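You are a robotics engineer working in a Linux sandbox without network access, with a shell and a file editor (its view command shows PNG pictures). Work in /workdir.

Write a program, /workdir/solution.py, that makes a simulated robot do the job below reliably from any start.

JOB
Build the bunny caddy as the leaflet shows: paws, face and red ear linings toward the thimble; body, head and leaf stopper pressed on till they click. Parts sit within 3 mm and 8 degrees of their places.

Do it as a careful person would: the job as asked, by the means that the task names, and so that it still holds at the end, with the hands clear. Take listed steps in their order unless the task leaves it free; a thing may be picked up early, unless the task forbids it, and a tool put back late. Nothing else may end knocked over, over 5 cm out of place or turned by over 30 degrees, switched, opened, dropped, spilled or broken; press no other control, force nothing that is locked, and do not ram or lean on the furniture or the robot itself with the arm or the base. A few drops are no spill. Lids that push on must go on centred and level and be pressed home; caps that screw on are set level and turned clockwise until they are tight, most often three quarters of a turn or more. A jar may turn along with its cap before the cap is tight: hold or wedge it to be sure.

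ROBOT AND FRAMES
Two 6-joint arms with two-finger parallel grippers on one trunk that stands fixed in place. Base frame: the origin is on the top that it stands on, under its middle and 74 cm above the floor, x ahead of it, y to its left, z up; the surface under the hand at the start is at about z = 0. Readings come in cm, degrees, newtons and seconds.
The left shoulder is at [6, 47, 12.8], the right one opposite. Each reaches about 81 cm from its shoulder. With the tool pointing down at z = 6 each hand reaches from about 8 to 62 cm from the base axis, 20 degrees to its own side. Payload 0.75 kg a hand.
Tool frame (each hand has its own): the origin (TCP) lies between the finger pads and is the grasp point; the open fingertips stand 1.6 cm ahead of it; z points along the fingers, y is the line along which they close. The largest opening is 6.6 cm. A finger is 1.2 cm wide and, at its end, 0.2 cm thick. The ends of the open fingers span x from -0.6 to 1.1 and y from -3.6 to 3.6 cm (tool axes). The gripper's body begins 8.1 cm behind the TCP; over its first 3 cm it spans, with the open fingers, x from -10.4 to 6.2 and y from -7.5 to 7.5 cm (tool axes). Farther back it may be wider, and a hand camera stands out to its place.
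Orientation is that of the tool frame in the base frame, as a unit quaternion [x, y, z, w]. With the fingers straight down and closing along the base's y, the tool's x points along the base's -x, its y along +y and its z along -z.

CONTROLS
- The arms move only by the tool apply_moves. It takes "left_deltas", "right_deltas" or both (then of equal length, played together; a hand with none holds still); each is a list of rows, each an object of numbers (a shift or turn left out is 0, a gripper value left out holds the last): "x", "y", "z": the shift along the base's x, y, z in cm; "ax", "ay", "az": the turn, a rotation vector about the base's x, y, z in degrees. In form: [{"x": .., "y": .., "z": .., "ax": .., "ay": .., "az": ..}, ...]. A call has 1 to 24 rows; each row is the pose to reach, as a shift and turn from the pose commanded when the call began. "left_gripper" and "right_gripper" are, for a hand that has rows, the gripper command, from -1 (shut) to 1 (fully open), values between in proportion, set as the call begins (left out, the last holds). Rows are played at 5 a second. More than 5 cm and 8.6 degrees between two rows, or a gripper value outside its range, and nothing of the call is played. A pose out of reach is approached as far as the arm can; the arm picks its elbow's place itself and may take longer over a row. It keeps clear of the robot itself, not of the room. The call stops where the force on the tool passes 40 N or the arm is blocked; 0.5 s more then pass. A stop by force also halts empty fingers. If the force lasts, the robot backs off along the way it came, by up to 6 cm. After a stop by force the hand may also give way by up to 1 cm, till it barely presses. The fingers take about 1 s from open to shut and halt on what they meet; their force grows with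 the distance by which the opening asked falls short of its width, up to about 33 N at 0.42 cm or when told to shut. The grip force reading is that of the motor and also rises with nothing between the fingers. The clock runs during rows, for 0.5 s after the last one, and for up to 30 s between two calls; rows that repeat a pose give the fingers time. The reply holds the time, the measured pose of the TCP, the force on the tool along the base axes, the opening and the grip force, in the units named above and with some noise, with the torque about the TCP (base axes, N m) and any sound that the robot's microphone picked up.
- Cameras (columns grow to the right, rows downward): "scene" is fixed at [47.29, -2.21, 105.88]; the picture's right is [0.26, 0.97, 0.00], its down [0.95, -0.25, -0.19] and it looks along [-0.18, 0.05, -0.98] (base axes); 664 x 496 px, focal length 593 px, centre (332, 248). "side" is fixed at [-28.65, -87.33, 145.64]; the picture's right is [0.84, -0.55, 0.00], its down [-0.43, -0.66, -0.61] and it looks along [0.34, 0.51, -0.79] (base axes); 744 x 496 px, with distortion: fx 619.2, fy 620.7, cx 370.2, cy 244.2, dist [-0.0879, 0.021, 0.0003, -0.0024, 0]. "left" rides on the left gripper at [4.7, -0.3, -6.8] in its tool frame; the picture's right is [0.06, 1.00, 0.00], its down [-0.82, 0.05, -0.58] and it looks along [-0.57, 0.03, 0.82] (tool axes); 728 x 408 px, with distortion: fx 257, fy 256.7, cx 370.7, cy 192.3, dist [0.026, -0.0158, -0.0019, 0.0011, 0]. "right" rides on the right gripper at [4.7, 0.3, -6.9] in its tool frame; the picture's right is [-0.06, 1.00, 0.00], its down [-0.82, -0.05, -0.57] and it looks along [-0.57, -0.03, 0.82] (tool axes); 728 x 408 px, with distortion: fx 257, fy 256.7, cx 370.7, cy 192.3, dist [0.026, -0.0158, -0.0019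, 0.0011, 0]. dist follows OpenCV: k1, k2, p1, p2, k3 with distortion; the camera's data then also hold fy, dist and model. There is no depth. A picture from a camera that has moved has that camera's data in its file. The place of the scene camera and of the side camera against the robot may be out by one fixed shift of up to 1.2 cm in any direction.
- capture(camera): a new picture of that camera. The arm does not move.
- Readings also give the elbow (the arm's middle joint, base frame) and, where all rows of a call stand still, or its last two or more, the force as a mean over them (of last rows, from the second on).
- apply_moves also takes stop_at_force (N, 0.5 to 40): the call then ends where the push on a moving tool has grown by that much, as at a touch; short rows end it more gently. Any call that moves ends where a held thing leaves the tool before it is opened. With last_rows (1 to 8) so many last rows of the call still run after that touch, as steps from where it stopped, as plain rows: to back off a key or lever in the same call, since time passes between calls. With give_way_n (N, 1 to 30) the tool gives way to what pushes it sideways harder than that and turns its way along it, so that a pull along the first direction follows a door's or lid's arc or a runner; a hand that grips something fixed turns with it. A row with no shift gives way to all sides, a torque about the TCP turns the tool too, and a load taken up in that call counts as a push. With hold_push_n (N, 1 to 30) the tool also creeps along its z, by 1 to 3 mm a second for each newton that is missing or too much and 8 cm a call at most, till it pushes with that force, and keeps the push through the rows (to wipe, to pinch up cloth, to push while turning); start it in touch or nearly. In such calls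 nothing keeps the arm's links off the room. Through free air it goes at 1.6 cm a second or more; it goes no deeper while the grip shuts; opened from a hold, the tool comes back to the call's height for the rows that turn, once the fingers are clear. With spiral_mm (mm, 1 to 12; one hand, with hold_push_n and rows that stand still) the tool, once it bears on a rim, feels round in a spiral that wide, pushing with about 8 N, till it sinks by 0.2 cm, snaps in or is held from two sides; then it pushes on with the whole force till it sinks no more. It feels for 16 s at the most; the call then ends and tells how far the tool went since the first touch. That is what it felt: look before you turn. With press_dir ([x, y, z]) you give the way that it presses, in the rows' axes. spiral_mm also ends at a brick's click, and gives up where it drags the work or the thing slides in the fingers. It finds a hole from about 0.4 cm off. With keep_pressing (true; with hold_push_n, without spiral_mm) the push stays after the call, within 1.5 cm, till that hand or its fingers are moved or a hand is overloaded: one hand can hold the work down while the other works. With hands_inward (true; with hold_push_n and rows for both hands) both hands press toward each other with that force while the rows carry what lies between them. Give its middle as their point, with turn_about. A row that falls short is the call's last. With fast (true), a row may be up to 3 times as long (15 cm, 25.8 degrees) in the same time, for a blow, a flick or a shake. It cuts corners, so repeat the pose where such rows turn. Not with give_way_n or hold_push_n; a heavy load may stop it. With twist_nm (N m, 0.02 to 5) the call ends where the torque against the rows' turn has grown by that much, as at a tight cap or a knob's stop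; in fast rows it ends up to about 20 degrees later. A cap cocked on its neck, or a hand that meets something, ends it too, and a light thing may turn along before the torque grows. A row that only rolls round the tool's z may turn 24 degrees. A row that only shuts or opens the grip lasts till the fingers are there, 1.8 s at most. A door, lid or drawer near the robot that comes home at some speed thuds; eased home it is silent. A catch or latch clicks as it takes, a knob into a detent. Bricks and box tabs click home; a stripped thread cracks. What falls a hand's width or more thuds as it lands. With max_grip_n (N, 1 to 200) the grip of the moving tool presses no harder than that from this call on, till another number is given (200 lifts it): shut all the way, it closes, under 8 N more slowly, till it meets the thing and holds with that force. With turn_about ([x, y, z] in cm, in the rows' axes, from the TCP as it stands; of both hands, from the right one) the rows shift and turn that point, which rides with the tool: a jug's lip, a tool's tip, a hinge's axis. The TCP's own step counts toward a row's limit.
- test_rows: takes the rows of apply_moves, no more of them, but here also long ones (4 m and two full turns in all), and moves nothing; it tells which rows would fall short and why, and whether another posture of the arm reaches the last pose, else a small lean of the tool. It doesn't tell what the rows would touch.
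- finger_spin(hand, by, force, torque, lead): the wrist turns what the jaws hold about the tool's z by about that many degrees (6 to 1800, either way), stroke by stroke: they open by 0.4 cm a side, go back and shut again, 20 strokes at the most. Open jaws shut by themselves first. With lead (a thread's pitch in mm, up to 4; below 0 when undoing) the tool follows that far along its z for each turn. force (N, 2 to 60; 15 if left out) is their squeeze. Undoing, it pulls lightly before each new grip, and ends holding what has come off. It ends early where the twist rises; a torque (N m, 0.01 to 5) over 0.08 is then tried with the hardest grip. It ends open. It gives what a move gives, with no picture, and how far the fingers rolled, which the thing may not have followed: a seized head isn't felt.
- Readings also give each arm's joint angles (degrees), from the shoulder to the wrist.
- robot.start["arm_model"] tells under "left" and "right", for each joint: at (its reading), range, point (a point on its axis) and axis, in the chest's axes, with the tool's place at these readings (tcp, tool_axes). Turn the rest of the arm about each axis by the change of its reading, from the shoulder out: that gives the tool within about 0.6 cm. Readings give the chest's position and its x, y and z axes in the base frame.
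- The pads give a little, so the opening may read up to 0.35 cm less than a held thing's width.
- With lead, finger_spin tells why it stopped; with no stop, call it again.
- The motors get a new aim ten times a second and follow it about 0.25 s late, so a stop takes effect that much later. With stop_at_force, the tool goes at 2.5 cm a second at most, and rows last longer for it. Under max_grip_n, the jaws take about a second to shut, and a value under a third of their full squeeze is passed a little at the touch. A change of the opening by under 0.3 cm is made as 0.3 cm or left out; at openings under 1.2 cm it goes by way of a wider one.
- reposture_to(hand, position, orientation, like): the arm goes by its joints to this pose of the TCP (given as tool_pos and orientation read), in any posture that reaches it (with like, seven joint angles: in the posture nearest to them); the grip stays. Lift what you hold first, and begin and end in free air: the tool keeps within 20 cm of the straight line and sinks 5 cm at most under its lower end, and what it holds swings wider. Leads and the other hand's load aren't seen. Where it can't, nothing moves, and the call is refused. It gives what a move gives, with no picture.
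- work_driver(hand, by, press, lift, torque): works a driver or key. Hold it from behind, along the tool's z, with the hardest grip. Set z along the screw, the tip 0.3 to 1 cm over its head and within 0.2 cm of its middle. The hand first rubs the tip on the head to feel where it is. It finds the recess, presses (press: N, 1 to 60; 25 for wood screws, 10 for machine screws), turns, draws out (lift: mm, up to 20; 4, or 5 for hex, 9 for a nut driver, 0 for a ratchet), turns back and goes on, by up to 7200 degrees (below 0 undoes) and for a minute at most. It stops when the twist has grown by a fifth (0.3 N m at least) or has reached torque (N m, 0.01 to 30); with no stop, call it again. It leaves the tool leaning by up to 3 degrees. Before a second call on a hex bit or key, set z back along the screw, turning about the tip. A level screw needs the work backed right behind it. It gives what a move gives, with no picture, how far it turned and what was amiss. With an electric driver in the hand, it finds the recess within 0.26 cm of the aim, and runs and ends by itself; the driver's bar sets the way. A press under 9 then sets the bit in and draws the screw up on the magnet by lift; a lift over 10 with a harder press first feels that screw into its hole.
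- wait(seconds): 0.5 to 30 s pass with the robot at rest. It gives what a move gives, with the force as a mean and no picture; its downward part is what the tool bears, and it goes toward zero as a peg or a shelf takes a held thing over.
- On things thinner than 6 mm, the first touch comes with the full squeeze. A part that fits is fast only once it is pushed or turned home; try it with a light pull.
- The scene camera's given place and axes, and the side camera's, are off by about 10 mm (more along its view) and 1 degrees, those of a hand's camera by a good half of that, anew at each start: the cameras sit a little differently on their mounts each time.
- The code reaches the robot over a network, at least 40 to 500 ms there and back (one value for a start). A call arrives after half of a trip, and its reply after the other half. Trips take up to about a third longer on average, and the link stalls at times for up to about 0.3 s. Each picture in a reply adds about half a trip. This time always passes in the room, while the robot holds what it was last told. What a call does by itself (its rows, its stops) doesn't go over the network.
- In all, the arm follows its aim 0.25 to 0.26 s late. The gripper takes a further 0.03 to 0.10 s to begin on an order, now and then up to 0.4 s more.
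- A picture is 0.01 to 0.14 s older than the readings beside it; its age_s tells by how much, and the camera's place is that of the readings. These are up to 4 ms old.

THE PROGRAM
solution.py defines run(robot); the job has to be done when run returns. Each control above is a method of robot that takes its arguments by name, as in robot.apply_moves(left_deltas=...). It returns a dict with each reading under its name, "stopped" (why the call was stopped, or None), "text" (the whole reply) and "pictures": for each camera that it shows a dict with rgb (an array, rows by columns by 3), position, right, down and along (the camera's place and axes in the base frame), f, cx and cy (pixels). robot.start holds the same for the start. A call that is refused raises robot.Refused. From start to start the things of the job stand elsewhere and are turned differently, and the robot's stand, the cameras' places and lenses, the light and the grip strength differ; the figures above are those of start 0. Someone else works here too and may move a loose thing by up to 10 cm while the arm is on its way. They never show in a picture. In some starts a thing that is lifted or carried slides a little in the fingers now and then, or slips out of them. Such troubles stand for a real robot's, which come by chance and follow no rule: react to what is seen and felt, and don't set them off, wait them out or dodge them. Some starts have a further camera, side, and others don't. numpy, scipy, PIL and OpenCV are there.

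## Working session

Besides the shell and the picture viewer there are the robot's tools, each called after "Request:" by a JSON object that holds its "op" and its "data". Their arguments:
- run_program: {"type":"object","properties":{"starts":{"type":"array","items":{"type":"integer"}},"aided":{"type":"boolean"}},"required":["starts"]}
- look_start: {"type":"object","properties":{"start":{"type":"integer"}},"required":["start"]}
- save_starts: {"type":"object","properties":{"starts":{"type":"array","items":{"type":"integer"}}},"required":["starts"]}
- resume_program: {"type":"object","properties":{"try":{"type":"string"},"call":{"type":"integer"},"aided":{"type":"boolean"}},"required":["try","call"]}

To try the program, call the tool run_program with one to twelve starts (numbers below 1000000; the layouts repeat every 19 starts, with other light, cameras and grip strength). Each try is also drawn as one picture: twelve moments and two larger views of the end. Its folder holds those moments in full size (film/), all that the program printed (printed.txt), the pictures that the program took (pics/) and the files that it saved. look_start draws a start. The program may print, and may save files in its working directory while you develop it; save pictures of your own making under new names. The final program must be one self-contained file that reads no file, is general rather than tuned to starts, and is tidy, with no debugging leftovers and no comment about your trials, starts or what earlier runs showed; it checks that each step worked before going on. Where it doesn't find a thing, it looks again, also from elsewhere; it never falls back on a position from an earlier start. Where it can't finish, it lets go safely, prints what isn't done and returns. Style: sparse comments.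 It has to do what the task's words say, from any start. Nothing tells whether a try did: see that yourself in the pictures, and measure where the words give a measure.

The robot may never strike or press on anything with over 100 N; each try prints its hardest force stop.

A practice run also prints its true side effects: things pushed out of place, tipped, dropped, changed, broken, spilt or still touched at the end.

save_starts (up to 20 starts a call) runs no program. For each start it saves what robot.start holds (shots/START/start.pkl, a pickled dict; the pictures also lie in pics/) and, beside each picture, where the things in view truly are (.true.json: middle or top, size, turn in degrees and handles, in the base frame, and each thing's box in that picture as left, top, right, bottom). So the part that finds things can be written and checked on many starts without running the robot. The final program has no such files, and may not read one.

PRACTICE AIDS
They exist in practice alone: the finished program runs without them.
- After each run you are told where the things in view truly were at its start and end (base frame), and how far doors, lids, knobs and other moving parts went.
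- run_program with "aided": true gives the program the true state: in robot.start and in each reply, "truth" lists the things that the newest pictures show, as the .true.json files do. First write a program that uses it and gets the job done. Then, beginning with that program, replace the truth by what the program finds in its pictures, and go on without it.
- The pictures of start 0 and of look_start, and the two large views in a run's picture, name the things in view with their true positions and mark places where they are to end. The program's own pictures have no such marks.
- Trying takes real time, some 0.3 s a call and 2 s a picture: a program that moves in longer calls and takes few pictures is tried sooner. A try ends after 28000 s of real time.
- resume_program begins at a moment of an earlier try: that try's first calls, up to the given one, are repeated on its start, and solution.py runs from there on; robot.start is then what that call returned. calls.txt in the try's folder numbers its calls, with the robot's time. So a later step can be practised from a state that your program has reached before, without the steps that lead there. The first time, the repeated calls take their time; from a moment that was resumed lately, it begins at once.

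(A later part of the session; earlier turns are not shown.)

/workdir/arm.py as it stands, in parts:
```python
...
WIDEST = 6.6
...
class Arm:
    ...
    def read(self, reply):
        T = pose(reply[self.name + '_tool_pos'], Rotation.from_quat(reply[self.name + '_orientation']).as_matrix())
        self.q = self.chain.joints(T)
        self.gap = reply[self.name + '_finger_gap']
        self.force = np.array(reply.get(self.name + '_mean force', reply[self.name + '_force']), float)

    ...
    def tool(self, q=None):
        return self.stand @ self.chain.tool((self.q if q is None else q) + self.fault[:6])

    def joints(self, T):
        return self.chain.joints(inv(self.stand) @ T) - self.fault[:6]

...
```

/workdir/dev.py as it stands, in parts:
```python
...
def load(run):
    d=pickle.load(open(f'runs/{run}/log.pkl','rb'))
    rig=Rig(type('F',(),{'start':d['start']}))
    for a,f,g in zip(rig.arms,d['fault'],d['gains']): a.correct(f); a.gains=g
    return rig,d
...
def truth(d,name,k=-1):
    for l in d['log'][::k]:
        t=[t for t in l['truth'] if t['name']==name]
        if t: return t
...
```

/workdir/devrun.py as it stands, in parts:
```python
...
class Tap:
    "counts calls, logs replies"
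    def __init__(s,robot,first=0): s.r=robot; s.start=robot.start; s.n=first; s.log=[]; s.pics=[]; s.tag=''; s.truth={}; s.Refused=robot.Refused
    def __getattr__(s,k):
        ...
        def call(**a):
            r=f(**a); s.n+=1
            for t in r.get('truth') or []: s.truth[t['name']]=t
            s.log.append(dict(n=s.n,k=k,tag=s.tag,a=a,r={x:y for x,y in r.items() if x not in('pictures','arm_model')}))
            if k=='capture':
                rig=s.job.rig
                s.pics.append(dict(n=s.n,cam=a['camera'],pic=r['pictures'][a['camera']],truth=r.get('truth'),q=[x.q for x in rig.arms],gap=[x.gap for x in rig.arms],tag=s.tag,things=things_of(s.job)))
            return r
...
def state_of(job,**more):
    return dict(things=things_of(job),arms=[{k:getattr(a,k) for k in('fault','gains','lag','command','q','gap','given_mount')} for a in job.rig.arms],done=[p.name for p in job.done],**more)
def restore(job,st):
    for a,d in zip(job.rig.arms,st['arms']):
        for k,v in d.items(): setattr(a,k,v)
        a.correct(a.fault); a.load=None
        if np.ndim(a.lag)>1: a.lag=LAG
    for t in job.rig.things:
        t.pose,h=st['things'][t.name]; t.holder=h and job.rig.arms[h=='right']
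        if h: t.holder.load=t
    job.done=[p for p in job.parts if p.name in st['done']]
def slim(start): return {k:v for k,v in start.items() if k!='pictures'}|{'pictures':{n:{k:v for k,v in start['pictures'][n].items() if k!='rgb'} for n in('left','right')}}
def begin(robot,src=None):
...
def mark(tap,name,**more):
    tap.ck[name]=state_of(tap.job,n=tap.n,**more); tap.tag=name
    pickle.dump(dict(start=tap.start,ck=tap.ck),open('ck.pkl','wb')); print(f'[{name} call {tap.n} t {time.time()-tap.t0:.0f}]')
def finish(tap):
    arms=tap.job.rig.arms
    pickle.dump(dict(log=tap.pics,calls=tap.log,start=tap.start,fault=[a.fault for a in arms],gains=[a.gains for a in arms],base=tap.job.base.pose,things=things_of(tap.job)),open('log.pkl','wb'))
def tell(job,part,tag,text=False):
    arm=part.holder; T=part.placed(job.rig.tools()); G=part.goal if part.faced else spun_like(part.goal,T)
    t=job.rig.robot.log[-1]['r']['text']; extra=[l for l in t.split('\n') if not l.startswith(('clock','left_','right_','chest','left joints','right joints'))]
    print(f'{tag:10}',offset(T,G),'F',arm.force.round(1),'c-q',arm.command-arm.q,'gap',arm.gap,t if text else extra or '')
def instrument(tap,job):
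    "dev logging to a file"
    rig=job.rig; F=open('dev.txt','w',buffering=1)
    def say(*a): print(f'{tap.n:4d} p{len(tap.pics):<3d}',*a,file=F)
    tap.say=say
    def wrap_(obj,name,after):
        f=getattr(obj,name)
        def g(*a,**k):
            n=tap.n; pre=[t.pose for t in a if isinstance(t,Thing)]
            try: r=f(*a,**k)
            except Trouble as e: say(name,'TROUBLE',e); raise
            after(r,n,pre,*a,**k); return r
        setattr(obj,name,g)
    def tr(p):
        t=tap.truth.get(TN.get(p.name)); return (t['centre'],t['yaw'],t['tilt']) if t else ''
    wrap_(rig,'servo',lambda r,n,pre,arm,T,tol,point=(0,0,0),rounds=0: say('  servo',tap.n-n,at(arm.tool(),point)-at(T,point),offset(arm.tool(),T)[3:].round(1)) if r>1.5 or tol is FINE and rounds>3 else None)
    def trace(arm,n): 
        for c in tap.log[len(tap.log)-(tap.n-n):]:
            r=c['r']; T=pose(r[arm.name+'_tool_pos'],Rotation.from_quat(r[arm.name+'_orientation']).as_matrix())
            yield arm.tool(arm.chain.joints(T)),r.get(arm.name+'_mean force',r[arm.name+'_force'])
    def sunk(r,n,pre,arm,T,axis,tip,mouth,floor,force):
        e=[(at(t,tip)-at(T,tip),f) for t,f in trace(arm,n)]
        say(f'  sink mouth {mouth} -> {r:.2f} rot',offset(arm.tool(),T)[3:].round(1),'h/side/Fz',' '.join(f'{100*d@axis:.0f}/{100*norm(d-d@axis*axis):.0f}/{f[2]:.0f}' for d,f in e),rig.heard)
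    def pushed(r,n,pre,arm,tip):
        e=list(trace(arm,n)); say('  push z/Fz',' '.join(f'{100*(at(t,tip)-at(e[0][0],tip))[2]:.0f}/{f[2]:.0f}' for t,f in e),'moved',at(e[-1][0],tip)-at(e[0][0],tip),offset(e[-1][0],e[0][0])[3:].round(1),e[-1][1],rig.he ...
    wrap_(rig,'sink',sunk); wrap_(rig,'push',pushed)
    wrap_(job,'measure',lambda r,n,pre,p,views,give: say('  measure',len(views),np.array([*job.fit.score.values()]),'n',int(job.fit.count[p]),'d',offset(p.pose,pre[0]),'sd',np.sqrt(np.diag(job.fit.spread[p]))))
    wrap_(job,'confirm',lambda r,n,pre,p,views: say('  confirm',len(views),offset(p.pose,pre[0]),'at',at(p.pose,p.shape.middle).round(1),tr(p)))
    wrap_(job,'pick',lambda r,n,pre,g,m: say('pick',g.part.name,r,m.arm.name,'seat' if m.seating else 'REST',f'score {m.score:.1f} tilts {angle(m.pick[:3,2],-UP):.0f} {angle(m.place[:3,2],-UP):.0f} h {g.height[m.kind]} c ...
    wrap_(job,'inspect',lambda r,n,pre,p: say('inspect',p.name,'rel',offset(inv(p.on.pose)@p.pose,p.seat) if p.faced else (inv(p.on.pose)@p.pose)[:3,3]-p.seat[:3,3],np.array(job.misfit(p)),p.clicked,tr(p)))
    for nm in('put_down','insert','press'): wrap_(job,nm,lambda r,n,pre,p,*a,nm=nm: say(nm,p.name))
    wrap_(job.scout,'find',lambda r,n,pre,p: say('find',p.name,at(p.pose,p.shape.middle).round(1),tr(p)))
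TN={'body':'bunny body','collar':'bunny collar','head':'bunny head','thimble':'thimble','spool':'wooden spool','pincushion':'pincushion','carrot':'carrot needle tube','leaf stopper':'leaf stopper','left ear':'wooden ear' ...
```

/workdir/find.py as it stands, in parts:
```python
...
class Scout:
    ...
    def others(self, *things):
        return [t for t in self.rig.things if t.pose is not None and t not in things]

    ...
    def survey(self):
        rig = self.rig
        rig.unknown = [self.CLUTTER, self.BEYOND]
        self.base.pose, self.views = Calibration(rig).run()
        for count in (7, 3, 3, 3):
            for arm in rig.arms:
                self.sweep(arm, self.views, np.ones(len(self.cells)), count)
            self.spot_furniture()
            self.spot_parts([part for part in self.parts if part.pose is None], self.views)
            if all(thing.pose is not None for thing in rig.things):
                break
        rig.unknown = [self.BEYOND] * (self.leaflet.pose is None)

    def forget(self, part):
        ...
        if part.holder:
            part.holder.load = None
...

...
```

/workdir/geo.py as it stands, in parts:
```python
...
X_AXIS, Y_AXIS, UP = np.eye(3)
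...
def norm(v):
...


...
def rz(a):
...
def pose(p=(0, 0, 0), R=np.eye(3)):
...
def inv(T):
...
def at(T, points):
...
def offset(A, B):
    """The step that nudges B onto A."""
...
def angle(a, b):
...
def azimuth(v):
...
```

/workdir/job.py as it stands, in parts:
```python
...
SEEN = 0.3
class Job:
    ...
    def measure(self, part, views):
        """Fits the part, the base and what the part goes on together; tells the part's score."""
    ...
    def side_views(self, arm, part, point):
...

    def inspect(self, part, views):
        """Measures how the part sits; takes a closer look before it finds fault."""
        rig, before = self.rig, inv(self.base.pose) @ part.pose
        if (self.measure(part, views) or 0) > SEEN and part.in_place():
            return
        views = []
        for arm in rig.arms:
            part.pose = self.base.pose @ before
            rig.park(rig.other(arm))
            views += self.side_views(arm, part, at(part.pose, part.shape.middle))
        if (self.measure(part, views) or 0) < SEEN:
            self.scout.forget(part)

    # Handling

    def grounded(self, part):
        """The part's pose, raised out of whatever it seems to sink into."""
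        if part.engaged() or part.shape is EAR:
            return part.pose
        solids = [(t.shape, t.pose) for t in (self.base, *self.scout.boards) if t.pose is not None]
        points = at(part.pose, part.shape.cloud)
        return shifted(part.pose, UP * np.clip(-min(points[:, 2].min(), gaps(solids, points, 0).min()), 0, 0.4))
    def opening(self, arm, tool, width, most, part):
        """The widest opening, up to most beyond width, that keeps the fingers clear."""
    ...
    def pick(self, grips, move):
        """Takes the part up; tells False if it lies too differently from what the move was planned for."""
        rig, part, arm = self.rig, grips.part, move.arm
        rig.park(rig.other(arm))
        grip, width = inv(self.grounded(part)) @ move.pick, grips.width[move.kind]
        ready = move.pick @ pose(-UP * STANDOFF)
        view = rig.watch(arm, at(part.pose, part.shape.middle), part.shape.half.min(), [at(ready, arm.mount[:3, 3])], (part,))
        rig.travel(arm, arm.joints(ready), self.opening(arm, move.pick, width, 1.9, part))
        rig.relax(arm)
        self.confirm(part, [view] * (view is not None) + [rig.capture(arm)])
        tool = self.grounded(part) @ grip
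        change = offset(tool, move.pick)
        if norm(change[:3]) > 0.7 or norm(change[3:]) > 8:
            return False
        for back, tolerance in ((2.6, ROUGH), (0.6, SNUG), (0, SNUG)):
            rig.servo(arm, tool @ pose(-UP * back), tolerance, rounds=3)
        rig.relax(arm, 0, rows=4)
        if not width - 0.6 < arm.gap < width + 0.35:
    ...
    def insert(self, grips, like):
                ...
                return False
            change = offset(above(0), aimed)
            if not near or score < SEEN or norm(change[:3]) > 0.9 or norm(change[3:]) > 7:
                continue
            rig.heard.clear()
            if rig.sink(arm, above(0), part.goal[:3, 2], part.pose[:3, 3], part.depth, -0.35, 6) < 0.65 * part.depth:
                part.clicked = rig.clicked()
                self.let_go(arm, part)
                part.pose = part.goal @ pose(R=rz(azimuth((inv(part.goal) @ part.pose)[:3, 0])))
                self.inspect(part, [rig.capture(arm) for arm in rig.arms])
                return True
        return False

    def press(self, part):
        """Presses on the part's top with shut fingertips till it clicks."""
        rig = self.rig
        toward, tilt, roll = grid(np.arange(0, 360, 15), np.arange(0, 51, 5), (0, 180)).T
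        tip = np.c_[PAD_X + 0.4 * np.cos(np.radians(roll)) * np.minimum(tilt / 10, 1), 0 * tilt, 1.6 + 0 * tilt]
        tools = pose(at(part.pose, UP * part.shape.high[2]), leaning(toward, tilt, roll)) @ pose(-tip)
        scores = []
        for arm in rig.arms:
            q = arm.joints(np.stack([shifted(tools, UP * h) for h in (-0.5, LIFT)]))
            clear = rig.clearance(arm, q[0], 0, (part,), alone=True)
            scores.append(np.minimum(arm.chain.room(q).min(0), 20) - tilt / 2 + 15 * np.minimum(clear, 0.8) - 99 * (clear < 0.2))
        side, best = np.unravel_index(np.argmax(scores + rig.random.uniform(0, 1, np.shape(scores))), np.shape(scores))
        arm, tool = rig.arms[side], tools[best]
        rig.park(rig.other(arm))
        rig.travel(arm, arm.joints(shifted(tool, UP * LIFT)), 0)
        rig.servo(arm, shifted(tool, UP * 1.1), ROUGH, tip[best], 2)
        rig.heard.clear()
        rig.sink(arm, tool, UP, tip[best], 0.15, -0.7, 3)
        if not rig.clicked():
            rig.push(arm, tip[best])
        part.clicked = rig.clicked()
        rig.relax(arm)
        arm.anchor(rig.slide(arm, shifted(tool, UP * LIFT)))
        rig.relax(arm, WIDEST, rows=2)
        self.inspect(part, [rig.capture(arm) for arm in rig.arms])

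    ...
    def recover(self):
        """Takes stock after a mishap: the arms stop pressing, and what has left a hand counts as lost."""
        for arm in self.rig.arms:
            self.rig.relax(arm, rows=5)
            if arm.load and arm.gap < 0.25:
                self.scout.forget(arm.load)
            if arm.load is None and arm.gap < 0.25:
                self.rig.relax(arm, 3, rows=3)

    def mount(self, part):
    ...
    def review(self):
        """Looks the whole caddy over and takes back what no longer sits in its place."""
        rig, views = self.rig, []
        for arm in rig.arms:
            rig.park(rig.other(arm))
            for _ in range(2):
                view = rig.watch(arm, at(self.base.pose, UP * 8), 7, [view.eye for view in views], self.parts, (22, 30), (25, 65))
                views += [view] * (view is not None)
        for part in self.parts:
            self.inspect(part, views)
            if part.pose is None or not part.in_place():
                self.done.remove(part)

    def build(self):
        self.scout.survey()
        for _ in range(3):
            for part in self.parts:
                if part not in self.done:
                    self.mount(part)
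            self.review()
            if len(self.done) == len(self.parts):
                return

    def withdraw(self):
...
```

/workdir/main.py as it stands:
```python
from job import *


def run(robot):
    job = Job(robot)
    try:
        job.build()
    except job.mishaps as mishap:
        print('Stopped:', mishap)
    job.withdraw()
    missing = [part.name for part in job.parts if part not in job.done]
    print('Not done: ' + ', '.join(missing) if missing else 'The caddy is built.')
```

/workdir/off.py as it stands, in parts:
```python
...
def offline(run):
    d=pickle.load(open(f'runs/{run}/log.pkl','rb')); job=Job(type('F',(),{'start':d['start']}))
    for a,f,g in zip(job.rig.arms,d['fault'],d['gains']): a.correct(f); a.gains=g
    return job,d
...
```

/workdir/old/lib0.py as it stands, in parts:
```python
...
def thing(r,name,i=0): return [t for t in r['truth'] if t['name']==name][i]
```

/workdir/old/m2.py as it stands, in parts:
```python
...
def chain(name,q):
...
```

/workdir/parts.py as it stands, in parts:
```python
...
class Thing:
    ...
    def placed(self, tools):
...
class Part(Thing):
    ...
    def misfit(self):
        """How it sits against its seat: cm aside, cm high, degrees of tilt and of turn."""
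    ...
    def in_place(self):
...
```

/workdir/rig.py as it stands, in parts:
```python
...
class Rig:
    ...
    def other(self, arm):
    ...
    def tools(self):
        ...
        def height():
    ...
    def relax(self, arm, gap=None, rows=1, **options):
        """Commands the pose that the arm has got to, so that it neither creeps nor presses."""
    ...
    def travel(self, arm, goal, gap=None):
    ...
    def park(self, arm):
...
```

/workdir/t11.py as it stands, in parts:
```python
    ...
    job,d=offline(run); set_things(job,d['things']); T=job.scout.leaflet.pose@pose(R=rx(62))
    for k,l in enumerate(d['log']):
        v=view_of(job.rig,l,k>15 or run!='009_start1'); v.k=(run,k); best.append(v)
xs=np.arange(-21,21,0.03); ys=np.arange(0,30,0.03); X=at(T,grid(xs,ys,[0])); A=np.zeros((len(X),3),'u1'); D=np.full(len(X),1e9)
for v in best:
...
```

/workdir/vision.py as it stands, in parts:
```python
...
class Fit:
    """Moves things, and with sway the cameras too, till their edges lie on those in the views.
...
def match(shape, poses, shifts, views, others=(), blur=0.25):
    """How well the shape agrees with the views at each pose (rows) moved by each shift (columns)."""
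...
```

```bash
cd /workdir && ls runs/016_start1/pics | head -4 && python - <<'E'
s=open('job.py').read()
a=s.index("    def inspect("); b=s.index("    # Handling")
s=s[:a]+'''    def seat_guess(self, part, views):
        """Puts the part on its seat's axis, as high as it looks there."""
        turned = part.goal @ pose(R=rz(azimuth((inv(part.goal) @ part.pose)[:3, 0])))
        heights = np.arange(0, part.depth, 0.4)
        solids = [(thing.shape, thing.pose) for thing in self.scout.others(part)]
        scores = match(part.shape, [turned], heights[:, None] * turned[:3, 2], views, solids)[0]
        part.pose = turned @ pose(UP * heights[(scores - 0.04 * (heights > 0)).argmax()])

    def inspect(self, part, views):
        """Measures how the part sits; takes a closer look before it finds fault."""
        rig = self.rig
        self.seat_guess(part, views)
        if (self.measure(part, views) or 0) > SEEN and part.in_place():
            return
        views = []
        for arm in rig.arms:
            rig.park(rig.other(arm))
            views += self.side_views(arm, part, at(part.goal, part.shape.middle))
        self.seat_guess(part, views)
        if (self.measure(part, views) or 0) < SEEN:
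            self.scout.forget(part)

'''+s[b:]
s=s.replace("                part.pose = part.goal @ pose(R=rz(azimuth((inv(part.goal) @ part.pose)[:3, 0])))\n","")
s=s.replace("        rig.relax(arm, WIDEST, rows=2)\n","")
s=s.replace("""            if arm.load is None and arm.gap < 0.25:
                self.rig.relax(arm, 3, rows=3)
""","")
s=s.replace("""        rig.travel(arm, arm.joints(ready), self.opening(arm, move.pick, width, 1.9, part))
        rig.relax(arm)
""","""        gap = self.opening(arm, move.pick, width, 1.9, part)
        rig.travel(arm, arm.joints(ready), min(gap, arm.gap))
        rig.relax(arm, gap, rows=3)
""")
s=s.replace("""            self.inspect(part, views)
            if part.pose is None or not part.in_place():
                self.done.remove(part)""","""            if part.on.pose is not None:
                self.inspect(part, views)
            if part.on.pose is None or part.pose is None or not part.in_place():
                self.done.remove(part)""")
s=s.replace("        self.scout.survey()\n        for _ in range(3):","        for _ in range(3):")
open('job.py','w').write(s)
s=open('main.py').read()
s=s.replace("        job.build()","        job.scout.survey()\n        job.build()")
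open('main.py','w').write(s)
s=open('find.py').read()
s=s.replace("        rig.unknown = [self.BEYOND] * (self.leaflet.pose is None)","        rig.unknown, self.views = [self.BEYOND] * (self.leaflet.pose is None), []")
open('find.py','w').write(s)

s=open('devrun.py').read()
s=s.replace("pic=r['pictures'][a['camera']],","pic={k:v for k,v in r['pictures'][a['camera']].items() if k!='rgb'},fault=[x.fault for x in rig.arms],")
s=s.replace("                rig=s.job.rig\n","                rig=s.job.rig; np.save(f'p{len(s.pics)}.npy',r['pictures'][a['camera']]['rgb'])\n")
s=s.replace("done=[p.name for p in job.done],","done=[p.name for p in job.done],clicked=[p.clicked for p in job.parts],")
s=s.replace("    job.done=[p for p in job.parts if p.name in st['done']]","    job.done=[p for p in job.parts if p.name in st['done']]\n    for p,c in zip(job.parts,st['clicked']): p.clicked=c")
s=s.replace("; print(f'[{name} call {tap.n} t {time.time()-tap.t0:.0f}]')","; tap.say(f'[{name}] t {time.time()-tap.t0:.0f} cpu {time.process_time():.0f}')")
a=s.index("def tell("); b=s.index("def instrument")
s=s[:a]+s[b:]
a=s.index("    def tr(p):"); b=s.index("TN={")
s=s[:a]+'''    def tr(p):
        if p.pose is None: return 'LOST'
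        c=at(p.placed(rig.tools()),p.shape.middle); ts=[t for t in tap.truth if t['name']==TN.get(p.name)]
        if not ts: return ''
        t=min(ts,key=lambda t:norm(t['centre']-c)); return (t['centre'],t['yaw'],t['tilt'])
    wrap_(rig,'servo',lambda r,n,pre,arm,T,tol,point=(0,0,0),rounds=0: say('  servo',tap.n-n,at(arm.tool(),point)-at(T,point),offset(arm.tool(),T)[3:].round(1)) if r>3 else None)
    def trace(arm,n): 
        for c in tap.log[len(tap.log)-(tap.n-n):]:
            r=c['r']; T=pose(r[arm.name+'_tool_pos'],Rotation.from_quat(r[arm.name+'_orientation']).as_matrix())
            yield arm.tool(arm.chain.joints(T)),r.get(arm.name+'_mean force',r[arm.name+'_force'])
    def sunk(r,n,pre,arm,T,axis,tip,mouth,floor,force):
        e=[(at(t,tip)-at(T,tip),f) for t,f in trace(arm,n)]
        say(f'  sink mouth {mouth} -> {r:.2f} rot',offset(arm.tool(),T)[3:].round(1),'h/side/Fz',' '.join(f'{100*d@axis:.0f}/{100*norm(d-d@axis*axis):.0f}/{f[2]:.0f}' for d,f in e),rig.heard)
    def pushed(r,n,pre,arm,tip):
        e=list(trace(arm,n)); say('  push z/Fz',' '.join(f'{100*(at(t,tip)-at(e[0][0],tip))[2]:.0f}/{f[2]:.0f}' for t,f in e),'moved',at(e[-1][0],tip)-at(e[0][0],tip),offset(e[-1][0],e[0][0])[3:].round(1),rig.heard)
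    wrap_(rig,'sink',sunk); wrap_(rig,'push',pushed)
    fits=[]; init=Fit.__init__
    def init2(s,*a,**k): init(s,*a,**k); fits[:]=[s]
    Fit.__init__=init2
    def dd(p,pre): return offset(p.pose,pre[0]) if p.pose is not None and pre[0] is not None else ''
    wrap_(job,'measure',lambda r,n,pre,p,views: say('  measure',len(views),np.array([*fits[0].score.values()]),'n',np.array([*fits[0].count.values()]).astype(int),'d',dd(p,pre),'BASE MOVED'*(r is None)))
    wrap_(job,'regard',lambda r,n,pre,p,views: say('  regard',len(views),r,f'{fits[0].score[p]:.2f} n {fits[0].count[p]:.0f} d',dd(p,pre)))
    wrap_(job,'confirm',lambda r,n,pre,p,views: say('  confirm',len(views),f'{fits[0].score[p]:.2f}',dd(p,pre),'at',at(p.pose,p.shape.middle).round(1),f'tilt {angle(p.pose[:3,2],UP):.0f}',tr(p)))
    wrap_(job,'pick',lambda r,n,pre,g,m: say('pick',g.part.name,r,m.arm.name,'seat' if m.seating else 'REST',f'score {m.score:.1f} tilts {angle(m.pick[:3,2],-UP):.0f} {angle(m.place[:3,2],-UP):.0f} h {g.height[m.kind]} cost {g.cost[m.kind]:.2f} w {g.width[m.kind]} gap {m.arm.gap}'))
    wrap_(job,'inspect',lambda r,n,pre,p,v: say('inspect',p.name,p.pose is not None and (p.misfit(),bool(p.in_place())),p.clicked,tr(p)))
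    wrap_(job,'put_down',lambda r,n,pre,g,c: say('put_down',g.part.name,at(g.part.pose,g.part.shape.middle).round(1)))
    wrap_(job,'insert',lambda r,n,pre,g,c: say('INSERT FAILED',g.part.name) if not r else None)
    wrap_(job,'advance',lambda *a: None)
    wrap_(job,'mount',lambda r,n,pre,p: mark(tap,p.name))
    wrap_(job,'review',lambda *a: mark(tap,'review'))
    wrap_(job.scout,'find',lambda r,n,pre,p: say('FOUND',p.name,at(p.pose,p.shape.middle).round(1),f'tilt {angle(p.pose[:3,2],UP):.0f}',tr(p)))
    def surveyed(*a):
        for p in rig.things:
            if p.pose is None: say('SURVEY missed',p.name); continue
            t=tr(p); c=at(p.pose,p.shape.middle)
            if t and (norm(c-t[0])>1.6 or abs(angle(p.pose[:3,2],UP)-t[2])>15): say('SURVEY wrong',p.name,c.round(1),f'tilt {angle(p.pose[:3,2],UP):.0f}',t)
        mark(tap,'survey')
    wrap_(job.scout,'survey',surveyed)
def drive_all(robot,src=None,first=None):
    import traceback
    tap,job=begin(robot,src); instrument(tap,job)
    try:
        try:
            if not src: job.scout.survey()
            if first: first(tap,job)
            job.build()
        except job.mishaps as e: print('Stopped:',str(e)[:200]); tap.say('STOPPED',e)
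        job.withdraw()
        print('done',len(job.done),'calls',tap.n,'pics',len(tap.pics))
    except Exception: traceback.print_exc(limit=-2); tap.say('CRASH',traceback.format_exc())
    finally: finish(tap)
'''+s[b:]
s=s.replace("s.truth={}","s.truth=[]").replace("            for t in r.get('truth') or []: s.truth[t['name']]=t","            new=r.get('truth') or []; s.truth=[t for t in s.truth if t['name'] not in [u['name'] for u in new]]+new")
open('devrun.py','w').write(s)
s=open('off.py').read()
s=s.replace("    for a,f,g in zip(job.rig.arms","    for k,l in enumerate(d['log']):\n        if 'rgb' not in l['pic']: l['pic']['rgb']=np.load(f'runs/{run}/p{k}.npy',mmap_mode='r')\n    for a,f,g in zip(job.rig.arms")
open('off.py','w').write(s)
E
cat > d2.py <<'E'
from devrun import *
def run(robot): drive_all(robot)
E
./b devrun.py d2.py && python -c "import solution" && (nohup sh -c 'for i in $(seq 200); do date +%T; free -m | sed -n 2p; ps -eo pcpu,rss,comm --sort=-pcpu | head -8 | tr "\n" ";"; echo; sleep 30; done' > /tmp/mon.txt 2>&1 &)
```

```text
366_left.json
366_left.png
367_right.json
367_right.png
```

Request:
{"op": "run_program", "data": {"starts": [0,2,3,4,5,6], "aided": true}}

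```text
start 0: the program ran to its end; ended at 1172 s after 567 calls; force stops 2, the hardest at 40 N; side effects: none; picture: runs/017_start0/film.png
truly, at the start (base frame, cm): caddy base middle [29.5, -3.6, 3.7], turned -82.0 degrees; bunny collar middle [35.1, 24.5, 1.3], turned -86.0 degrees; wooden ear middle [43.4, 28.1, 4.4], turned -86.0 degrees; wooden ear middle [43.9, 21.1, 4.4], turned -86.0 degrees; pincushion middle [26.7, -42.3, 2.8], turned -33.0 degrees; wooden spool middle [50.2, -29.3, 1.6], turned -82.0 degrees; thimble middle [44.6, -16.2, 1.1], turned 95.0 degrees; carrot needle tube middle [20.8, -34.9, 1.1], turned 84.0 degrees; bunny body middle [29.3, 38.6, 2.0], turned 149.0 degrees; bunny head middle [16.9, 22.7, 2.4], turned -77.0 degrees; leaf stopper middle [48.6, -11.2, 0.8], turned 72.0 degrees; bunny parts board middle [36.7, 24.1, 1.1], turned -86.0 degrees; caddy notions parts board middle [36.0, -31.6, 1.2], turned -92.0 degrees; leaflet middle [62.3, -3.1, 13.3], turned -88.0 degrees
truly, at the end (base frame, cm): caddy base middle [29.5, -3.9, 3.7], turned -82.0 degrees; bunny collar middle [35.1, 24.5, 1.3], turned -86.0 degrees; wooden ear middle [43.4, 28.1, 4.4], turned -86.0 degrees; wooden ear middle [43.9, 21.1, 4.4], turned -86.0 degrees; pincushion middle [26.7, -42.3, 2.8], turned -33.0 degrees; wooden spool middle [50.2, -29.3, 1.6], turned -82.0 degrees; thimble middle [44.6, -16.2, 1.1], turned 95.0 degrees; carrot needle tube middle [20.8, -34.9, 1.1], turned 84.0 degrees; bunny body middle [31.8, -3.6, 6.6], turned -82.0 degrees; bunny head middle [16.9, 22.7, 2.4], turned -77.0 degrees; leaf stopper middle [48.6, -11.2, 0.8], turned 72.0 degrees; caddy notions parts board middle [36.0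, -31.6, 1.2], turned -92.0 degrees; doll quilt middle [34.1, -58.2, 1.9], its own corners [[31.7, -62.5, 0.1], [25.2, -57.1, 0.1], [47.3, -58.2, 0.1], [42.5, -69.7, 0.1]], 26% lying open; bunny parts board middle [36.7, 24.1, 1.1], turned -86.0 degrees
Stopped: gave up on the body: the right arm was stopped: stopped in row 18 (right hand): the held thing left the tool; the commanded pose is now the measured one
done 0 calls 567 pics 107

start 2: the program ran to its end; ended at 993 s after 637 calls; force stops 0; side effects: none; picture: runs/017_start2/film.png
truly, at the start (base frame, cm): caddy base middle [31.7, 0.5, 3.7], turned -102.0 degrees; bunny collar middle [33.3, 30.8, 1.3], turned -89.0 degrees; wooden ear middle [41.7, 33.9, 4.4], turned -89.0 degrees; wooden ear middle [41.8, 26.9, 4.4], turned -89.0 degrees; pincushion middle [43.3, -16.1, 2.8], turned -8.0 degrees; wooden spool middle [33.4, -42.7, 2.1], turned 134.0 degrees; thimble middle [47.9, -1.1, 1.1], turned -61.0 degrees; carrot needle tube middle [13.4, -7.7, 3.2], turned 70.0 degrees; bunny body middle [36.5, 17.9, 2.8], turned -9.0 degrees; bunny head middle [38.3, 41.2, 3.2], turned -2.0 degrees; leaf stopper middle [41.9, -35.0, 1.6], turned -93.0 degrees; caddy notions parts board middle [33.6, -26.5, 1.2], turned -90.0 degrees; bunny parts board middle [34.8, 30.3, 1.1], turned -89.0 degrees; leaflet middle [61.3, 4.0, 13.3], turned -91.0 degrees; doll quilt middle [34.1, -53.2, 1.9], its own corners [[31.7, -57.5, 0.1], [25.2, -52.1, 0.1], [47.2, -53.3, 0.1], [42.4, -64.7, 0.1]], 26% lying open
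truly, at the end (base frame, cm): caddy base middle [31.6, 0.9, 3.7], turned -102.0 degrees; bunny collar middle [33.3, 0.5, 9.0], turned -111.0 degrees; wooden ear middle [41.6, 33.9, 4.4], turned -89.0 degrees; wooden ear middle [41.6, 28.0, 2.5], turned 6.0 degrees; pincushion middle [43.3, -16.1, 2.8], turned -8.0 degrees; wooden spool middle [33.4, -42.7, 2.1], turned 134.0 degrees; thimble middle [47.9, -1.1, 1.1], turned -61.0 degrees; carrot needle tube middle [13.4, -7.7, 3.2], turned 70.0 degrees; bunny body middle [33.8, 0.4, 6.5], turned -95.0 degrees; bunny head middle [33.3, 0.5, 11.8], turned -97.0 degrees; leaf stopper middle [41.9, -35.0, 1.6], turned -93.0 degrees; doll quilt middle [34.1, -53.2, 1.9], its own corners [[31.7, -57.5, 0.1], [25.2, -52.1, 0.1], [47.2, -53.3, 0.1], [42.4, -64.7, 0.1]], 26% lying open; bunny parts board middle [34.6, 30.3, 1.1], turned -89.0 degrees; caddy notions parts board middle [33.6, -26.5, 1.2], turned -90.0 degrees
Stopped: gave up on the right ear: no grip found for the right ear
done 3 calls 637 pics 110

start 3: the program ran to its end; ended at 1390 s after 623 calls; force stops 1, the hardest at 40 N; side effects: none; picture: runs/017_start3/film.png
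truly, at the start (base frame, cm): caddy base middle [34.5, 2.6, 3.7], turned -84.0 degrees; bunny collar middle [32.5, 33.5, 1.3], turned -103.0 degrees; wooden ear middle [41.5, 34.5, 4.4], turned -103.0 degrees; wooden ear middle [39.9, 27.7, 4.4], turned -103.0 degrees; pincushion middle [20.9, -37.8, 2.8], turned -162.0 degrees; wooden spool middle [15.3, -22.3, 1.6], turned -90.0 degrees; thimble middle [27.1, -15.5, 1.9], turned 39.0 degrees; carrot needle tube middle [56.8, -26.1, 3.2], turned -161.0 degrees; bunny body middle [37.8, 42.4, 2.8], turned -35.0 degrees; bunny head middle [21.1, -4.2, 2.4], turned -37.0 degrees; leaf stopper middle [37.9, -33.2, 1.6], turned 107.0 degrees; caddy notions parts board middle [29.9, -25.5, 1.2], turned -85.0 degrees; bunny parts board middle [33.9, 32.7, 1.1], turned -103.0 degrees; leaflet middle [59.9, 2.3, 13.3], turned -89.0 degrees; doll quilt middle [34.1, -53.2, 1.9], its own corners [[31.7, -57.5, 0.1], [25.2, -52.1, 0.1], [47.3, -53.2, 0.1], [42.5, -64.7, 0.1]], 26% lying open
truly, at the end (base frame, cm): caddy base middle [33.9, 1.3, 3.7], turned -85.0 degrees; bunny collar middle [35.7, 1.5, 9.0], turned 60.0 degrees; wooden ear middle [44.7, 32.6, 4.4], turned -111.0 degrees; wooden ear middle [42.1, 26.1, 4.4], turned -112.0 degrees; pincushion middle [20.9, -37.8, 2.8], turned -162.0 degrees; wooden spool middle [15.3, -22.3, 1.6], turned -90.0 degrees; thimble middle [27.1, -15.5, 1.9], turned 39.0 degrees; carrot needle tube middle [56.8, -26.1, 3.2], turned -161.0 degrees; bunny body middle [36.2, 1.5, 6.5], turned -84.0 degrees; bunny head middle [35.8, 1.5, 11.9], turned -82.0 degrees; leaf stopper middle [37.9, -33.2, 1.6], turned 107.0 degrees; doll quilt middle [34.1, -53.2, 1.9], its own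 corners [[31.7, -57.5, 0.1], [25.2, -52.1, 0.1], [47.3, -53.2, 0.1], [42.5, -64.7, 0.1]], 26% lying open; caddy notions parts board middle [29.9, -25.5, 1.2], turned -85.0 degrees; bunny parts board middle [36.6, 32.0, 1.1], turned -111.0 degrees
Stopped: gave up on the right ear: no grip found for the right ear
done 3 calls 623 pics 159

start 4: the program ran to its end; ended at 1435 s after 790 calls; force stops 0; side effects: none; picture: runs/017_start4/film.png
truly, at the start (base frame, cm): caddy base middle [30.1, 1.3, 3.7], turned -92.0 degrees; bunny collar middle [32.0, 33.4, 1.3], turned -83.0 degrees; wooden ear middle [40.0, 37.5, 4.4], turned -83.0 degrees; wooden ear middle [40.9, 30.5, 4.4], turned -83.0 degrees; pincushion middle [46.9, 8.0, 2.0], turned 115.0 degrees; wooden spool middle [43.7, -4.3, 2.1], turned 161.0 degrees; thimble middle [48.2, -18.2, 1.1], turned -160.0 degrees; carrot needle tube middle [43.9, -10.2, 3.2], turned 102.0 degrees; bunny body middle [18.4, 19.1, 2.0], turned -140.0 degrees; bunny head middle [51.7, 31.2, 2.4], turned 147.0 degrees; leaf stopper middle [25.9, -26.6, 1.6], turned 107.0 degrees; bunny parts board middle [33.6, 33.1, 1.1], turned -83.0 degrees; caddy notions parts board middle [31.1, -29.5, 1.2], turned -103.0 degrees; leaflet middle [61.7, 4.6, 13.3], turned -88.0 degrees
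truly, at the end (base frame, cm): caddy base middle [29.9, 1.2, 3.7], turned -93.0 degrees; bunny collar middle [31.8, 1.1, 9.0], turned -78.0 degrees; wooden ear middle [31.8, 3.1, 16.1], turned -90.0 degrees; wooden ear middle [31.6, -0.8, 16.2], turned -91.0 degrees; pincushion middle [29.1, 8.3, 3.6], turned 13.0 degrees; wooden spool middle [31.9, -6.3, 4.4], turned -154.0 degrees; thimble middle [25.8, 0.1, 3.4], turned 167.0 degrees; carrot needle tube middle [26.1, -5.9, 3.9], turned -58.0 degrees; bunny body middle [32.2, 1.1, 6.5], turned -92.0 degrees; bunny head middle [31.7, 1.1, 11.8], turned -91.0 degrees; leaf stopper middle [26.1, -5.9, 7.9], turned 141.0 degrees; bunny parts board middle [33.3, 33.2, 1.1], turned -82.0 degrees; caddy notions parts board middle [31.1, -29.5, 1.2], turned -103.0 degrees; doll quilt middle [34.1, -53.2, 1.9], its own corners [[31.7, -57.5, 0.1], [25.2, -52.1, 0.1], [47.3, -53.2, 0.1], [42.5, -64.7, 0.1]], 26% lying open
done 10 calls 790 pics 140

start 5: the program ran to its end; ended at 3489 s after 1347 calls; force stops 0; side effects: bn body is still touched; picture: runs/017_start5/film.png
truly, at the start (base frame, cm): caddy base middle [30.9, 0.7, 3.7], turned -73.0 degrees; bunny collar middle [29.3, 33.2, 1.3], turned -96.0 degrees; wooden ear middle [38.1, 35.3, 4.4], turned -96.0 degrees; wooden ear middle [37.4, 28.3, 4.4], turned -96.0 degrees; pincushion middle [33.3, -16.1, 2.4], turned 52.0 degrees; wooden spool middle [22.1, -42.4, 2.5], turned 7.0 degrees; thimble middle [3.7, -7.2, 1.1], turned 88.0 degrees; carrot needle tube middle [20.4, -36.2, 4.0], turned -179.0 degrees; bunny body middle [12.8, 15.0, 2.0], turned 124.0 degrees; bunny head middle [10.7, 23.2, 2.4], turned -106.0 degrees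; leaf stopper middle [41.1, -34.7, 1.4], turned -38.0 degrees; bunny parts board middle [30.8, 32.5, 1.1], turned -96.0 degrees; leaflet middle [56.0, -0.2, 13.3], turned -88.0 degrees; caddy notions parts board middle [29.9, -29.6, 1.2], turned -95.0 degrees
truly, at the end (base frame, cm): caddy base middle [31.1, 0.8, 3.7], turned -74.0 degrees; bunny collar middle [35.9, 43.1, 1.3], turned -79.0 degrees; wooden ear middle [43.4, 47.6, 4.4], turned -78.0 degrees; wooden ear middle [45.0, 40.9, 4.4], turned -79.0 degrees; pincushion middle [33.3, -16.1, 2.4], turned 52.0 degrees; wooden spool middle [22.1, -42.4, 2.5], turned 7.0 degrees; thimble middle [3.7, -7.2, 1.1], turned 88.0 degrees; carrot needle tube middle [20.4, -36.2, 4.0], turned -179.0 degrees; bunny body middle [23.6, 40.2, 22.5], turned 54.0 degrees; bunny head middle [10.7, 23.2, 2.4], turned -106.0 degrees; leaf stopper middle [41.1, -34.7, 1.4], turned -38.0 degrees; caddy notions parts board middle [29.9, -29.6, 1.2], turned -95.0 degrees; doll quilt middle [29.1, -53.2, 1.9], its own corners [[26.7, -57.5, 0.1], [20.2, -52.1, 0.1], [42.2, -53.3, 0.1], [37.4, -64.7, 0.1]], 26% lying open; bunny parts board middle [37.5, 42.9, 1.1], turned -79.0 degrees
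Stopped: gave up on the body: the body was not found
done 0 calls 1347 pics 480

start 6: the program ran to its end; ended at 2492 s after 984 calls; force stops 0; side effects: none; picture: runs/017_start6/film.png
truly, at the start (base frame, cm): caddy base middle [33.4, 2.5, 3.7], turned -88.0 degrees; bunny collar middle [30.2, 28.3, 1.3], turned -92.0 degrees; wooden ear middle [38.8, 31.0, 4.4], turned -92.0 degrees; wooden ear middle [38.6, 24.0, 4.4], turned -92.0 degrees; pincushion middle [18.9, -3.1, 2.0], turned -97.0 degrees; wooden spool middle [44.2, -11.2, 2.1], turned 165.0 degrees; thimble middle [47.1, 3.4, 1.1], turned -52.0 degrees; carrot needle tube middle [13.3, -11.7, 3.2], turned -92.0 degrees; bunny body middle [17.8, 15.5, 2.0], turned -169.0 degrees; bunny head middle [48.1, 30.7, 2.4], turned -63.0 degrees; leaf stopper middle [19.4, -31.8, 0.8], turned 158.0 degrees; bunny parts board middle [31.7, 27.7, 1.1], turned -92.0 degrees; caddy notions parts board middle [33.6, -28.0, 1.2], turned -92.0 degrees; leaflet middle [62.4, -0.4, 13.3], turned -89.0 degrees
truly, at the end (base frame, cm): caddy base middle [33.3, 2.7, 3.7], turned -87.0 degrees; bunny collar middle [35.1, 2.8, 9.0], turned -157.0 degrees; wooden ear middle [38.1, 29.5, 4.4], turned -93.0 degrees; wooden ear middle [37.7, 22.6, 4.4], turned -93.0 degrees; pincushion middle [18.9, -3.1, 2.0], turned -97.0 degrees; wooden spool middle [44.2, -11.2, 2.1], turned 165.0 degrees; thimble middle [47.1, 3.4, 1.1], turned -52.0 degrees; carrot needle tube middle [13.3, -11.7, 3.2], turned -92.0 degrees; bunny body middle [35.6, 2.8, 6.5], turned -87.0 degrees; bunny head middle [35.1, 2.9, 11.8], turned -86.0 degrees; leaf stopper middle [19.4, -31.8, 0.8], turned 158.0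 degrees; bunny parts board middle [30.9, 26.4, 1.1], turned -93.0 degrees; doll quilt middle [34.1, -53.2, 1.9], its own corners [[31.7, -57.5, 0.1], [25.2, -52.1, 0.1], [47.3, -53.2, 0.1], [42.5, -64.7, 0.1]], 26% lying open; caddy notions parts board middle [33.6, -28.0, 1.2], turned -92.0 degrees
Stopped: gave up on the right ear: no grip found for the right ear
done 3 calls 984 pics 252
```

```bash
cd /workdir; tail -12 /tmp/mon.txt | cut -c1-150 | head -6; awk 'NR%3==2{print $3}' /tmp/mon.txt | sort -n | tail -1; grep "^ *[0-9]* p[0-9]* *\[" runs/017_start4/dev.txt | tr '\n' ';'; echo; grep -v "^ *[0-9]* p[0-9]* *servo" runs/017_start0/dev.txt | cut -c1-230 | head -70
```

```text
18:42:40
Mem:            3984         287        3786          13          69        3697
%CPU   RSS COMMAND; 0.3 15104 python3.13; 0.2     0 kdamond.0; 0.2 13332 process_api; 0.0     0 kworker/1:0-events_power_efficient; 0.0     0 kworker/
18:43:10
Mem:            3984         287        3786          13          69        3697
%CPU   RSS COMMAND; 0.3 15104 python3.13; 0.2     0 kdamond.0; 0.2 13332 process_api; 0.0     0 kworker/1:0-events; 0.0     0 kworker/0:2-virtio_vsock
2010
  73 p29  [survey] t 148 cpu 29; 162 p40  [body] t 281 cpu 40; 213 p48  [collar] t 351 cpu 43; 350 p70  [head] t 570 cpu 49; 399 p78  [right ear] t 640 cpu 50; 450 p86  [left ear] t 716 cpu 52; 500 p94  [thimble] t 787 cpu 54; 578 p107 [spool] t 916 cpu 58; 627 p115 [pincushion] t 1000 cpu 60; 684 p123 [carrot] t 1102 cpu 63; 749 p132 [leaf stopper] t 1219 cpu 65; 784 p140 [review] t 1268 cpu 70;
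  83 p31  SURVEY missed head
  83 p31  [survey] t 155 cpu 28
  89 p33    confirm 2 0.71 [-0.02  0.   -0.03  0.49  0.46  0.29] at [28.7 38.5  2. ] tilt 101 ([29.3, 38.6, 2.0], 149.0, 101)
  96 p33  pick body True left REST score -4.1 tilts 58 45 h 1.9 cost 0.93 w 5.44 gap 5.3
 100 p34    regard 1 True 0.62 n 149 d [ 0.02 -0.02 -0.03  0.89  0.6  -0.44]
 109 p34    sink mouth 0.2 -> 0.12 rot [ 0.6  0.4 -0.1] h/side/Fz 144/12/3 98/16/3 84/19/4 32/8/2 37/2/3 19/8/4 16/10/6 12/19/6 []
 112 p34  put_down body [13.7 -8.6  4.3]
 121 p36    confirm 2 0.67 [-0.   -0.11 -0.1  -0.58 -0.3  -0.33] at [13.7 -8.6  4.2] tilt 0 ([14.2, -8.6, 4.2], 134.0, 0)
 126 p36  pick body True right seat score -0.3 tilts 1 0 h 1.9 cost 0.16 w 5.44 gap 5.2
 131 p37    regard 1 True 0.76 n 185 d [-0.01 -0.01 -0.08  0.01 -0.52  0.67]
 142 p40    measure 3 [0.68 0.7 ] n [420 701] d [-0.   -0.01  0.04  0.11  0.12  0.06] 
 156 p40    sink mouth 1.7 -> 0.16 rot [ 2.5 -1.5  0.2] h/side/Fz 201/15/1 201/15/-3 205/13/-4 206/9/-4 199/18/1 159/7/1 159/9/1 127/19/2 80/7/1 46/4/1 20/10/3 19/12/3 18/12/6 16/12/8 []
 161 p42    measure 2 [0.66 0.77] n [389 522] d [-0.17 -0.21 -0.24 -0.04  0.33 -2.07] 
 161 p42  inspect body (array([0.02, 0.16, 0.33, 1.62]), True) False ([31.7, -3.5, 6.6], -83.0, 0)
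 161 p42  advance TROUBLE no free way for the left arm
 178 p42    sink mouth 0.15 -> -0.23 rot [ 0.8 -0.9  0.4] h/side/Fz 100/14/1 72/8/2 60/6/2 58/7/2 23/6/2 6/6/2 -14/8/2 -23/6/2 -23/5/5 []
 194 p42    push z/Fz 0/8 2/2 -0/-1 -0/1 -0/3 -3/9 -2/13 -16/14 -15/23 -15/19 -15/18 -16/27 -16/25 -17/26 -17/25 -15/35 moved [ 0.14 -0.13 -0.15] [-0.6  0.  -0.1] []
 198 p44    measure 2 [0.08 0.79] n [119 174] d [0. 0. 0. 0. 0. 0.] 
 210 p47  inspect TROUBLE the right arm was stopped: stopped in row 13 (right hand): the force on the tool passed its limit at 40 N (the readings are from after the stop); the commanded pose is now the measured one
 210 p47  advance TROUBLE the right arm was stopped: stopped in row 13 (right hand): the force on the tool passed its limit at 40 N (the readings are from after the stop); the commanded pose is now the measured one
 220 p49  confirm TROUBLE the body is not where it was
 220 p49  pick TROUBLE the body is not where it was
 220 p49  advance TROUBLE the body is not where it was
 229 p52  FOUND body [46.3 -5.4  2.1] tilt 102 ([46.9, -5.3, 2.1], -71.0, 101)
 235 p54    confirm 2 0.76 [-0.02  0.04 -0.02 -1.25 -0.32  0.48] at [46.3 -5.3  2.1] tilt 101 ([46.9, -5.3, 2.1], -71.0, 101)
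 246 p54  pick body True right REST score -0.6 tilts 19 19 h 1.9 cost 0.16 w 5.44 gap 5.15
 247 p54  put_down TROUBLE the right arm was stopped: stopped in row 7 (right hand): the held thing left the tool; the commanded pose is now the measured one
 247 p54  advance TROUBLE the right arm was stopped: stopped in row 7 (right hand): the held thing left the tool; the commanded pose is now the measured one
 270 p63  FOUND body [40.1 -2.4  2.1] tilt 102 ([40.6, -2.4, 2.1], -63.0, 101)
 278 p65    confirm 2 0.81 [ 0.07 -0.51  0.1   7.05  1.61  1.62] at [40.1 -2.7  2.1] tilt 102 ([40.7, -2.7, 2.0], -64.0, 101)
 290 p65  pick body True right REST score -0.7 tilts 12 11 h 2.6 cost 0.16 w 5.4 gap 5.12
 295 p66    regard 1 True 0.63 n 199 d [ 0.05 -0.08  0.13 -3.09  1.02 -0.38]
 305 p66    sink mouth 0.2 -> -0.10 rot [ 3.7 -0.7  0.2] h/side/Fz 115/3/-1 88/3/-0 56/4/-1 41/5/-1 28/1/-0 0/5/1 -5/11/2 -10/15/6 []
 308 p66  put_down body [ 13.6 -11.4   1.9]
 315 p68    confirm 2 0.54 [-0.03  0.06 -0.01 -3.76 -2.11 -0.15] at [ 13.6 -11.5   2.1] tilt 101 ([14.1, -11.4, 2.0], -167.0, 101)
 323 p68  pick body True right REST score -3.9 tilts 63 45 h 1.9 cost 0.87 w 5.44 gap 5.28
 327 p69    regard 1 True 0.51 n 137 d [-0.11 -0.07 -0.24 -1.95 -1.92  2.83]
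 336 p69    sink mouth 0.2 -> 0.07 rot [-0.3 -0.3  0.3] h/side/Fz 141/6/3 98/6/3 72/11/3 44/7/3 23/5/4 11/3/5 10/7/8 7/8/13 []
 339 p69  put_down body [14.5 -9.9  4.2]
 346 p71    confirm 2 0.68 [-0.02 -0.04 -0.11  0.23  0.31 14.44] at [14.5 -9.8  4.1] tilt 0 ([15.1, -9.8, 4.2], -76.0, 0)
 346 p71  pick body False right seat score -0.3 tilts 0 0 h 1.9 cost 0.16 w 5.44 gap 6.6
 352 p73    confirm 2 0.63 [ 0.04 -0.    0.    0.01 -0.02 -0.76] at [14.6 -9.9  4.1] tilt 0 ([15.1, -9.8, 4.2], -76.0, 0)
 361 p73  pick body True right seat score -0.3 tilts 0 0 h 1.9 cost 0.16 w 5.44 gap 5.17
 364 p74    regard 1 True 0.77 n 172 d [ 0.03 -0.   -0.14 -0.61  0.15 -0.4 ]
 376 p77    measure 3 [0.64 0.6 ] n [364 584] d [-0.   -0.01  0.04  0.11  0.18  0.1 ] 
 392 p77    sink mouth 1.7 -> 0.07 rot [ 2.7 -1.5 -0.1] h/side/Fz 256/17/2 201/9/1 200/9/-0 201/8/-2 202/16/-3 205/11/1 185/11/1 156/2/2 133/4/2 110/7/2 83/10/2 25/9/3 11/7/6 10/7/9 8/7/10 7/7/11 []
 397 p79    measure 2 [0.74 0.6 ] n [422 415] d [-0.01  0.03  0.19 -0.2   0.12  2.73] 
 397 p79  inspect body (array([0.04, 0.19, 0.23, 2.61]), True) False ([31.7, -3.4, 6.6], -79.0, 0)
 399 p79  advance TROUBLE the right arm was stopped: stopped in row 18 (right hand): the held thing left the tool; the commanded pose is now the measured one
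 416 p79    sink mouth 0.15 -> -0.99 rot [ 0.4 -0.1 -0. ] h/side/Fz 51/11/2 52/7/-4 56/3/-3 47/5/3 20/2/3 -15/6/3 -38/8/3 -52/8/3 -67/10/3 -99/5/3 []
 421 p79    push z/Fz 0/3 -11/0 -23/5 -28/4 -76/-1 moved [-0.17 -0.18 -0.76] [-1.   0.6  0.1] []
 425 p81    measure 2 [0.   0.81] n [143 145] d [0. 0. 0. 0. 0. 0.] 
 440 p85    measure 4 [0.02 0.63] n [400 560] d [0. 0. 0. 0. 0. 0.] 
 440 p85  inspect body False False LOST
 466 p94  FOUND body [40.5  1.2  2.2] tilt 102 ([41.1, 1.3, 2.1], -104.0, 101)
 475 p96    confirm 2 0.25 [ -0.02   0.31   0.37 -17.73   0.84   5.14] at [40.3  1.5  2.2] tilt 105 ([41.0, 1.8, 2.0], -99.0, 101)
 475 p96  pick body False right REST score -0.8 tilts 14 11 h 2.6 cost 0.16 w 5.4 gap 6.6
 485 p98    confirm 2 0.74 [-0.11  0.56 -0.32  4.07 -2.9  -5.67] at [40.4  1.8  2.1] tilt 101 ([41.0, 1.8, 2.0], -99.0, 101)
 496 p98  pick body True left REST score -0.7 tilts 11 11 h 2.6 cost 0.16 w 5.4 gap 5.07
 499 p99    regard 1 True 0.52 n 207 d [-0.05 -0.01  0.06  0.03  1.26  0.57]
 508 p99    sink mouth 0.2 -> 0.04 rot [-0.2 -0.1  0. ] h/side/Fz 143/22/2 82/9/3 74/20/4 49/2/4 30/3/4 5/11/4 4/10/10 4/9/14 []
 511 p99  put_down body [15.7 10.4  2.1]
 517 p101   confirm 2 0.71 [-0.03  0.16  0.01 -2.    0.09  0.31] at [15.7 10.6  2.1] tilt 101 ([16.3, 10.6, 2.0], -103.0, 101)
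 526 p101 pick body True left seat score -3.8 tilts 42 60 h 1.9 cost 0.44 w 5.44 gap 5.3
 530 p102   regard 1 True 0.53 n 221 d [ 0.04  0.04  0.16  0.67 -1.06  1.13]
 540 p105   measure 3 [0.62 0.69] n [588 709] d [ 0.   -0.02  0.03 -0.2  -0.09 -0.19] 
 554 p105   sink mouth 1.7 -> 0.91 rot [ 0.7  1.  -0.6] h/side/Fz 273/5/-0 216/35/-1 236/21/0 223/31/0 209/27/-1 217/14/-0 222/11/0 203/12/1 175/5/3 163/11/5 157/20/6 113/10/3 96/31/7 91/48/10 []
 559 p107   measure 2 [0.66 0.64] n [499 421] d [ 0.15 -0.19  0.14  0.11  0.14  0.19] 
 559 p107 inspect body (array([0.02, 0.14, 0.18, 0.04]), True) False ([31.8, -3.6, 6.6], -82.0, 0)
 559 p107 mount TROUBLE gave up on the body: the right arm was stopped: stopped in row 18 (right hand): the held thing left the tool; the commanded pose is now the measured one
```

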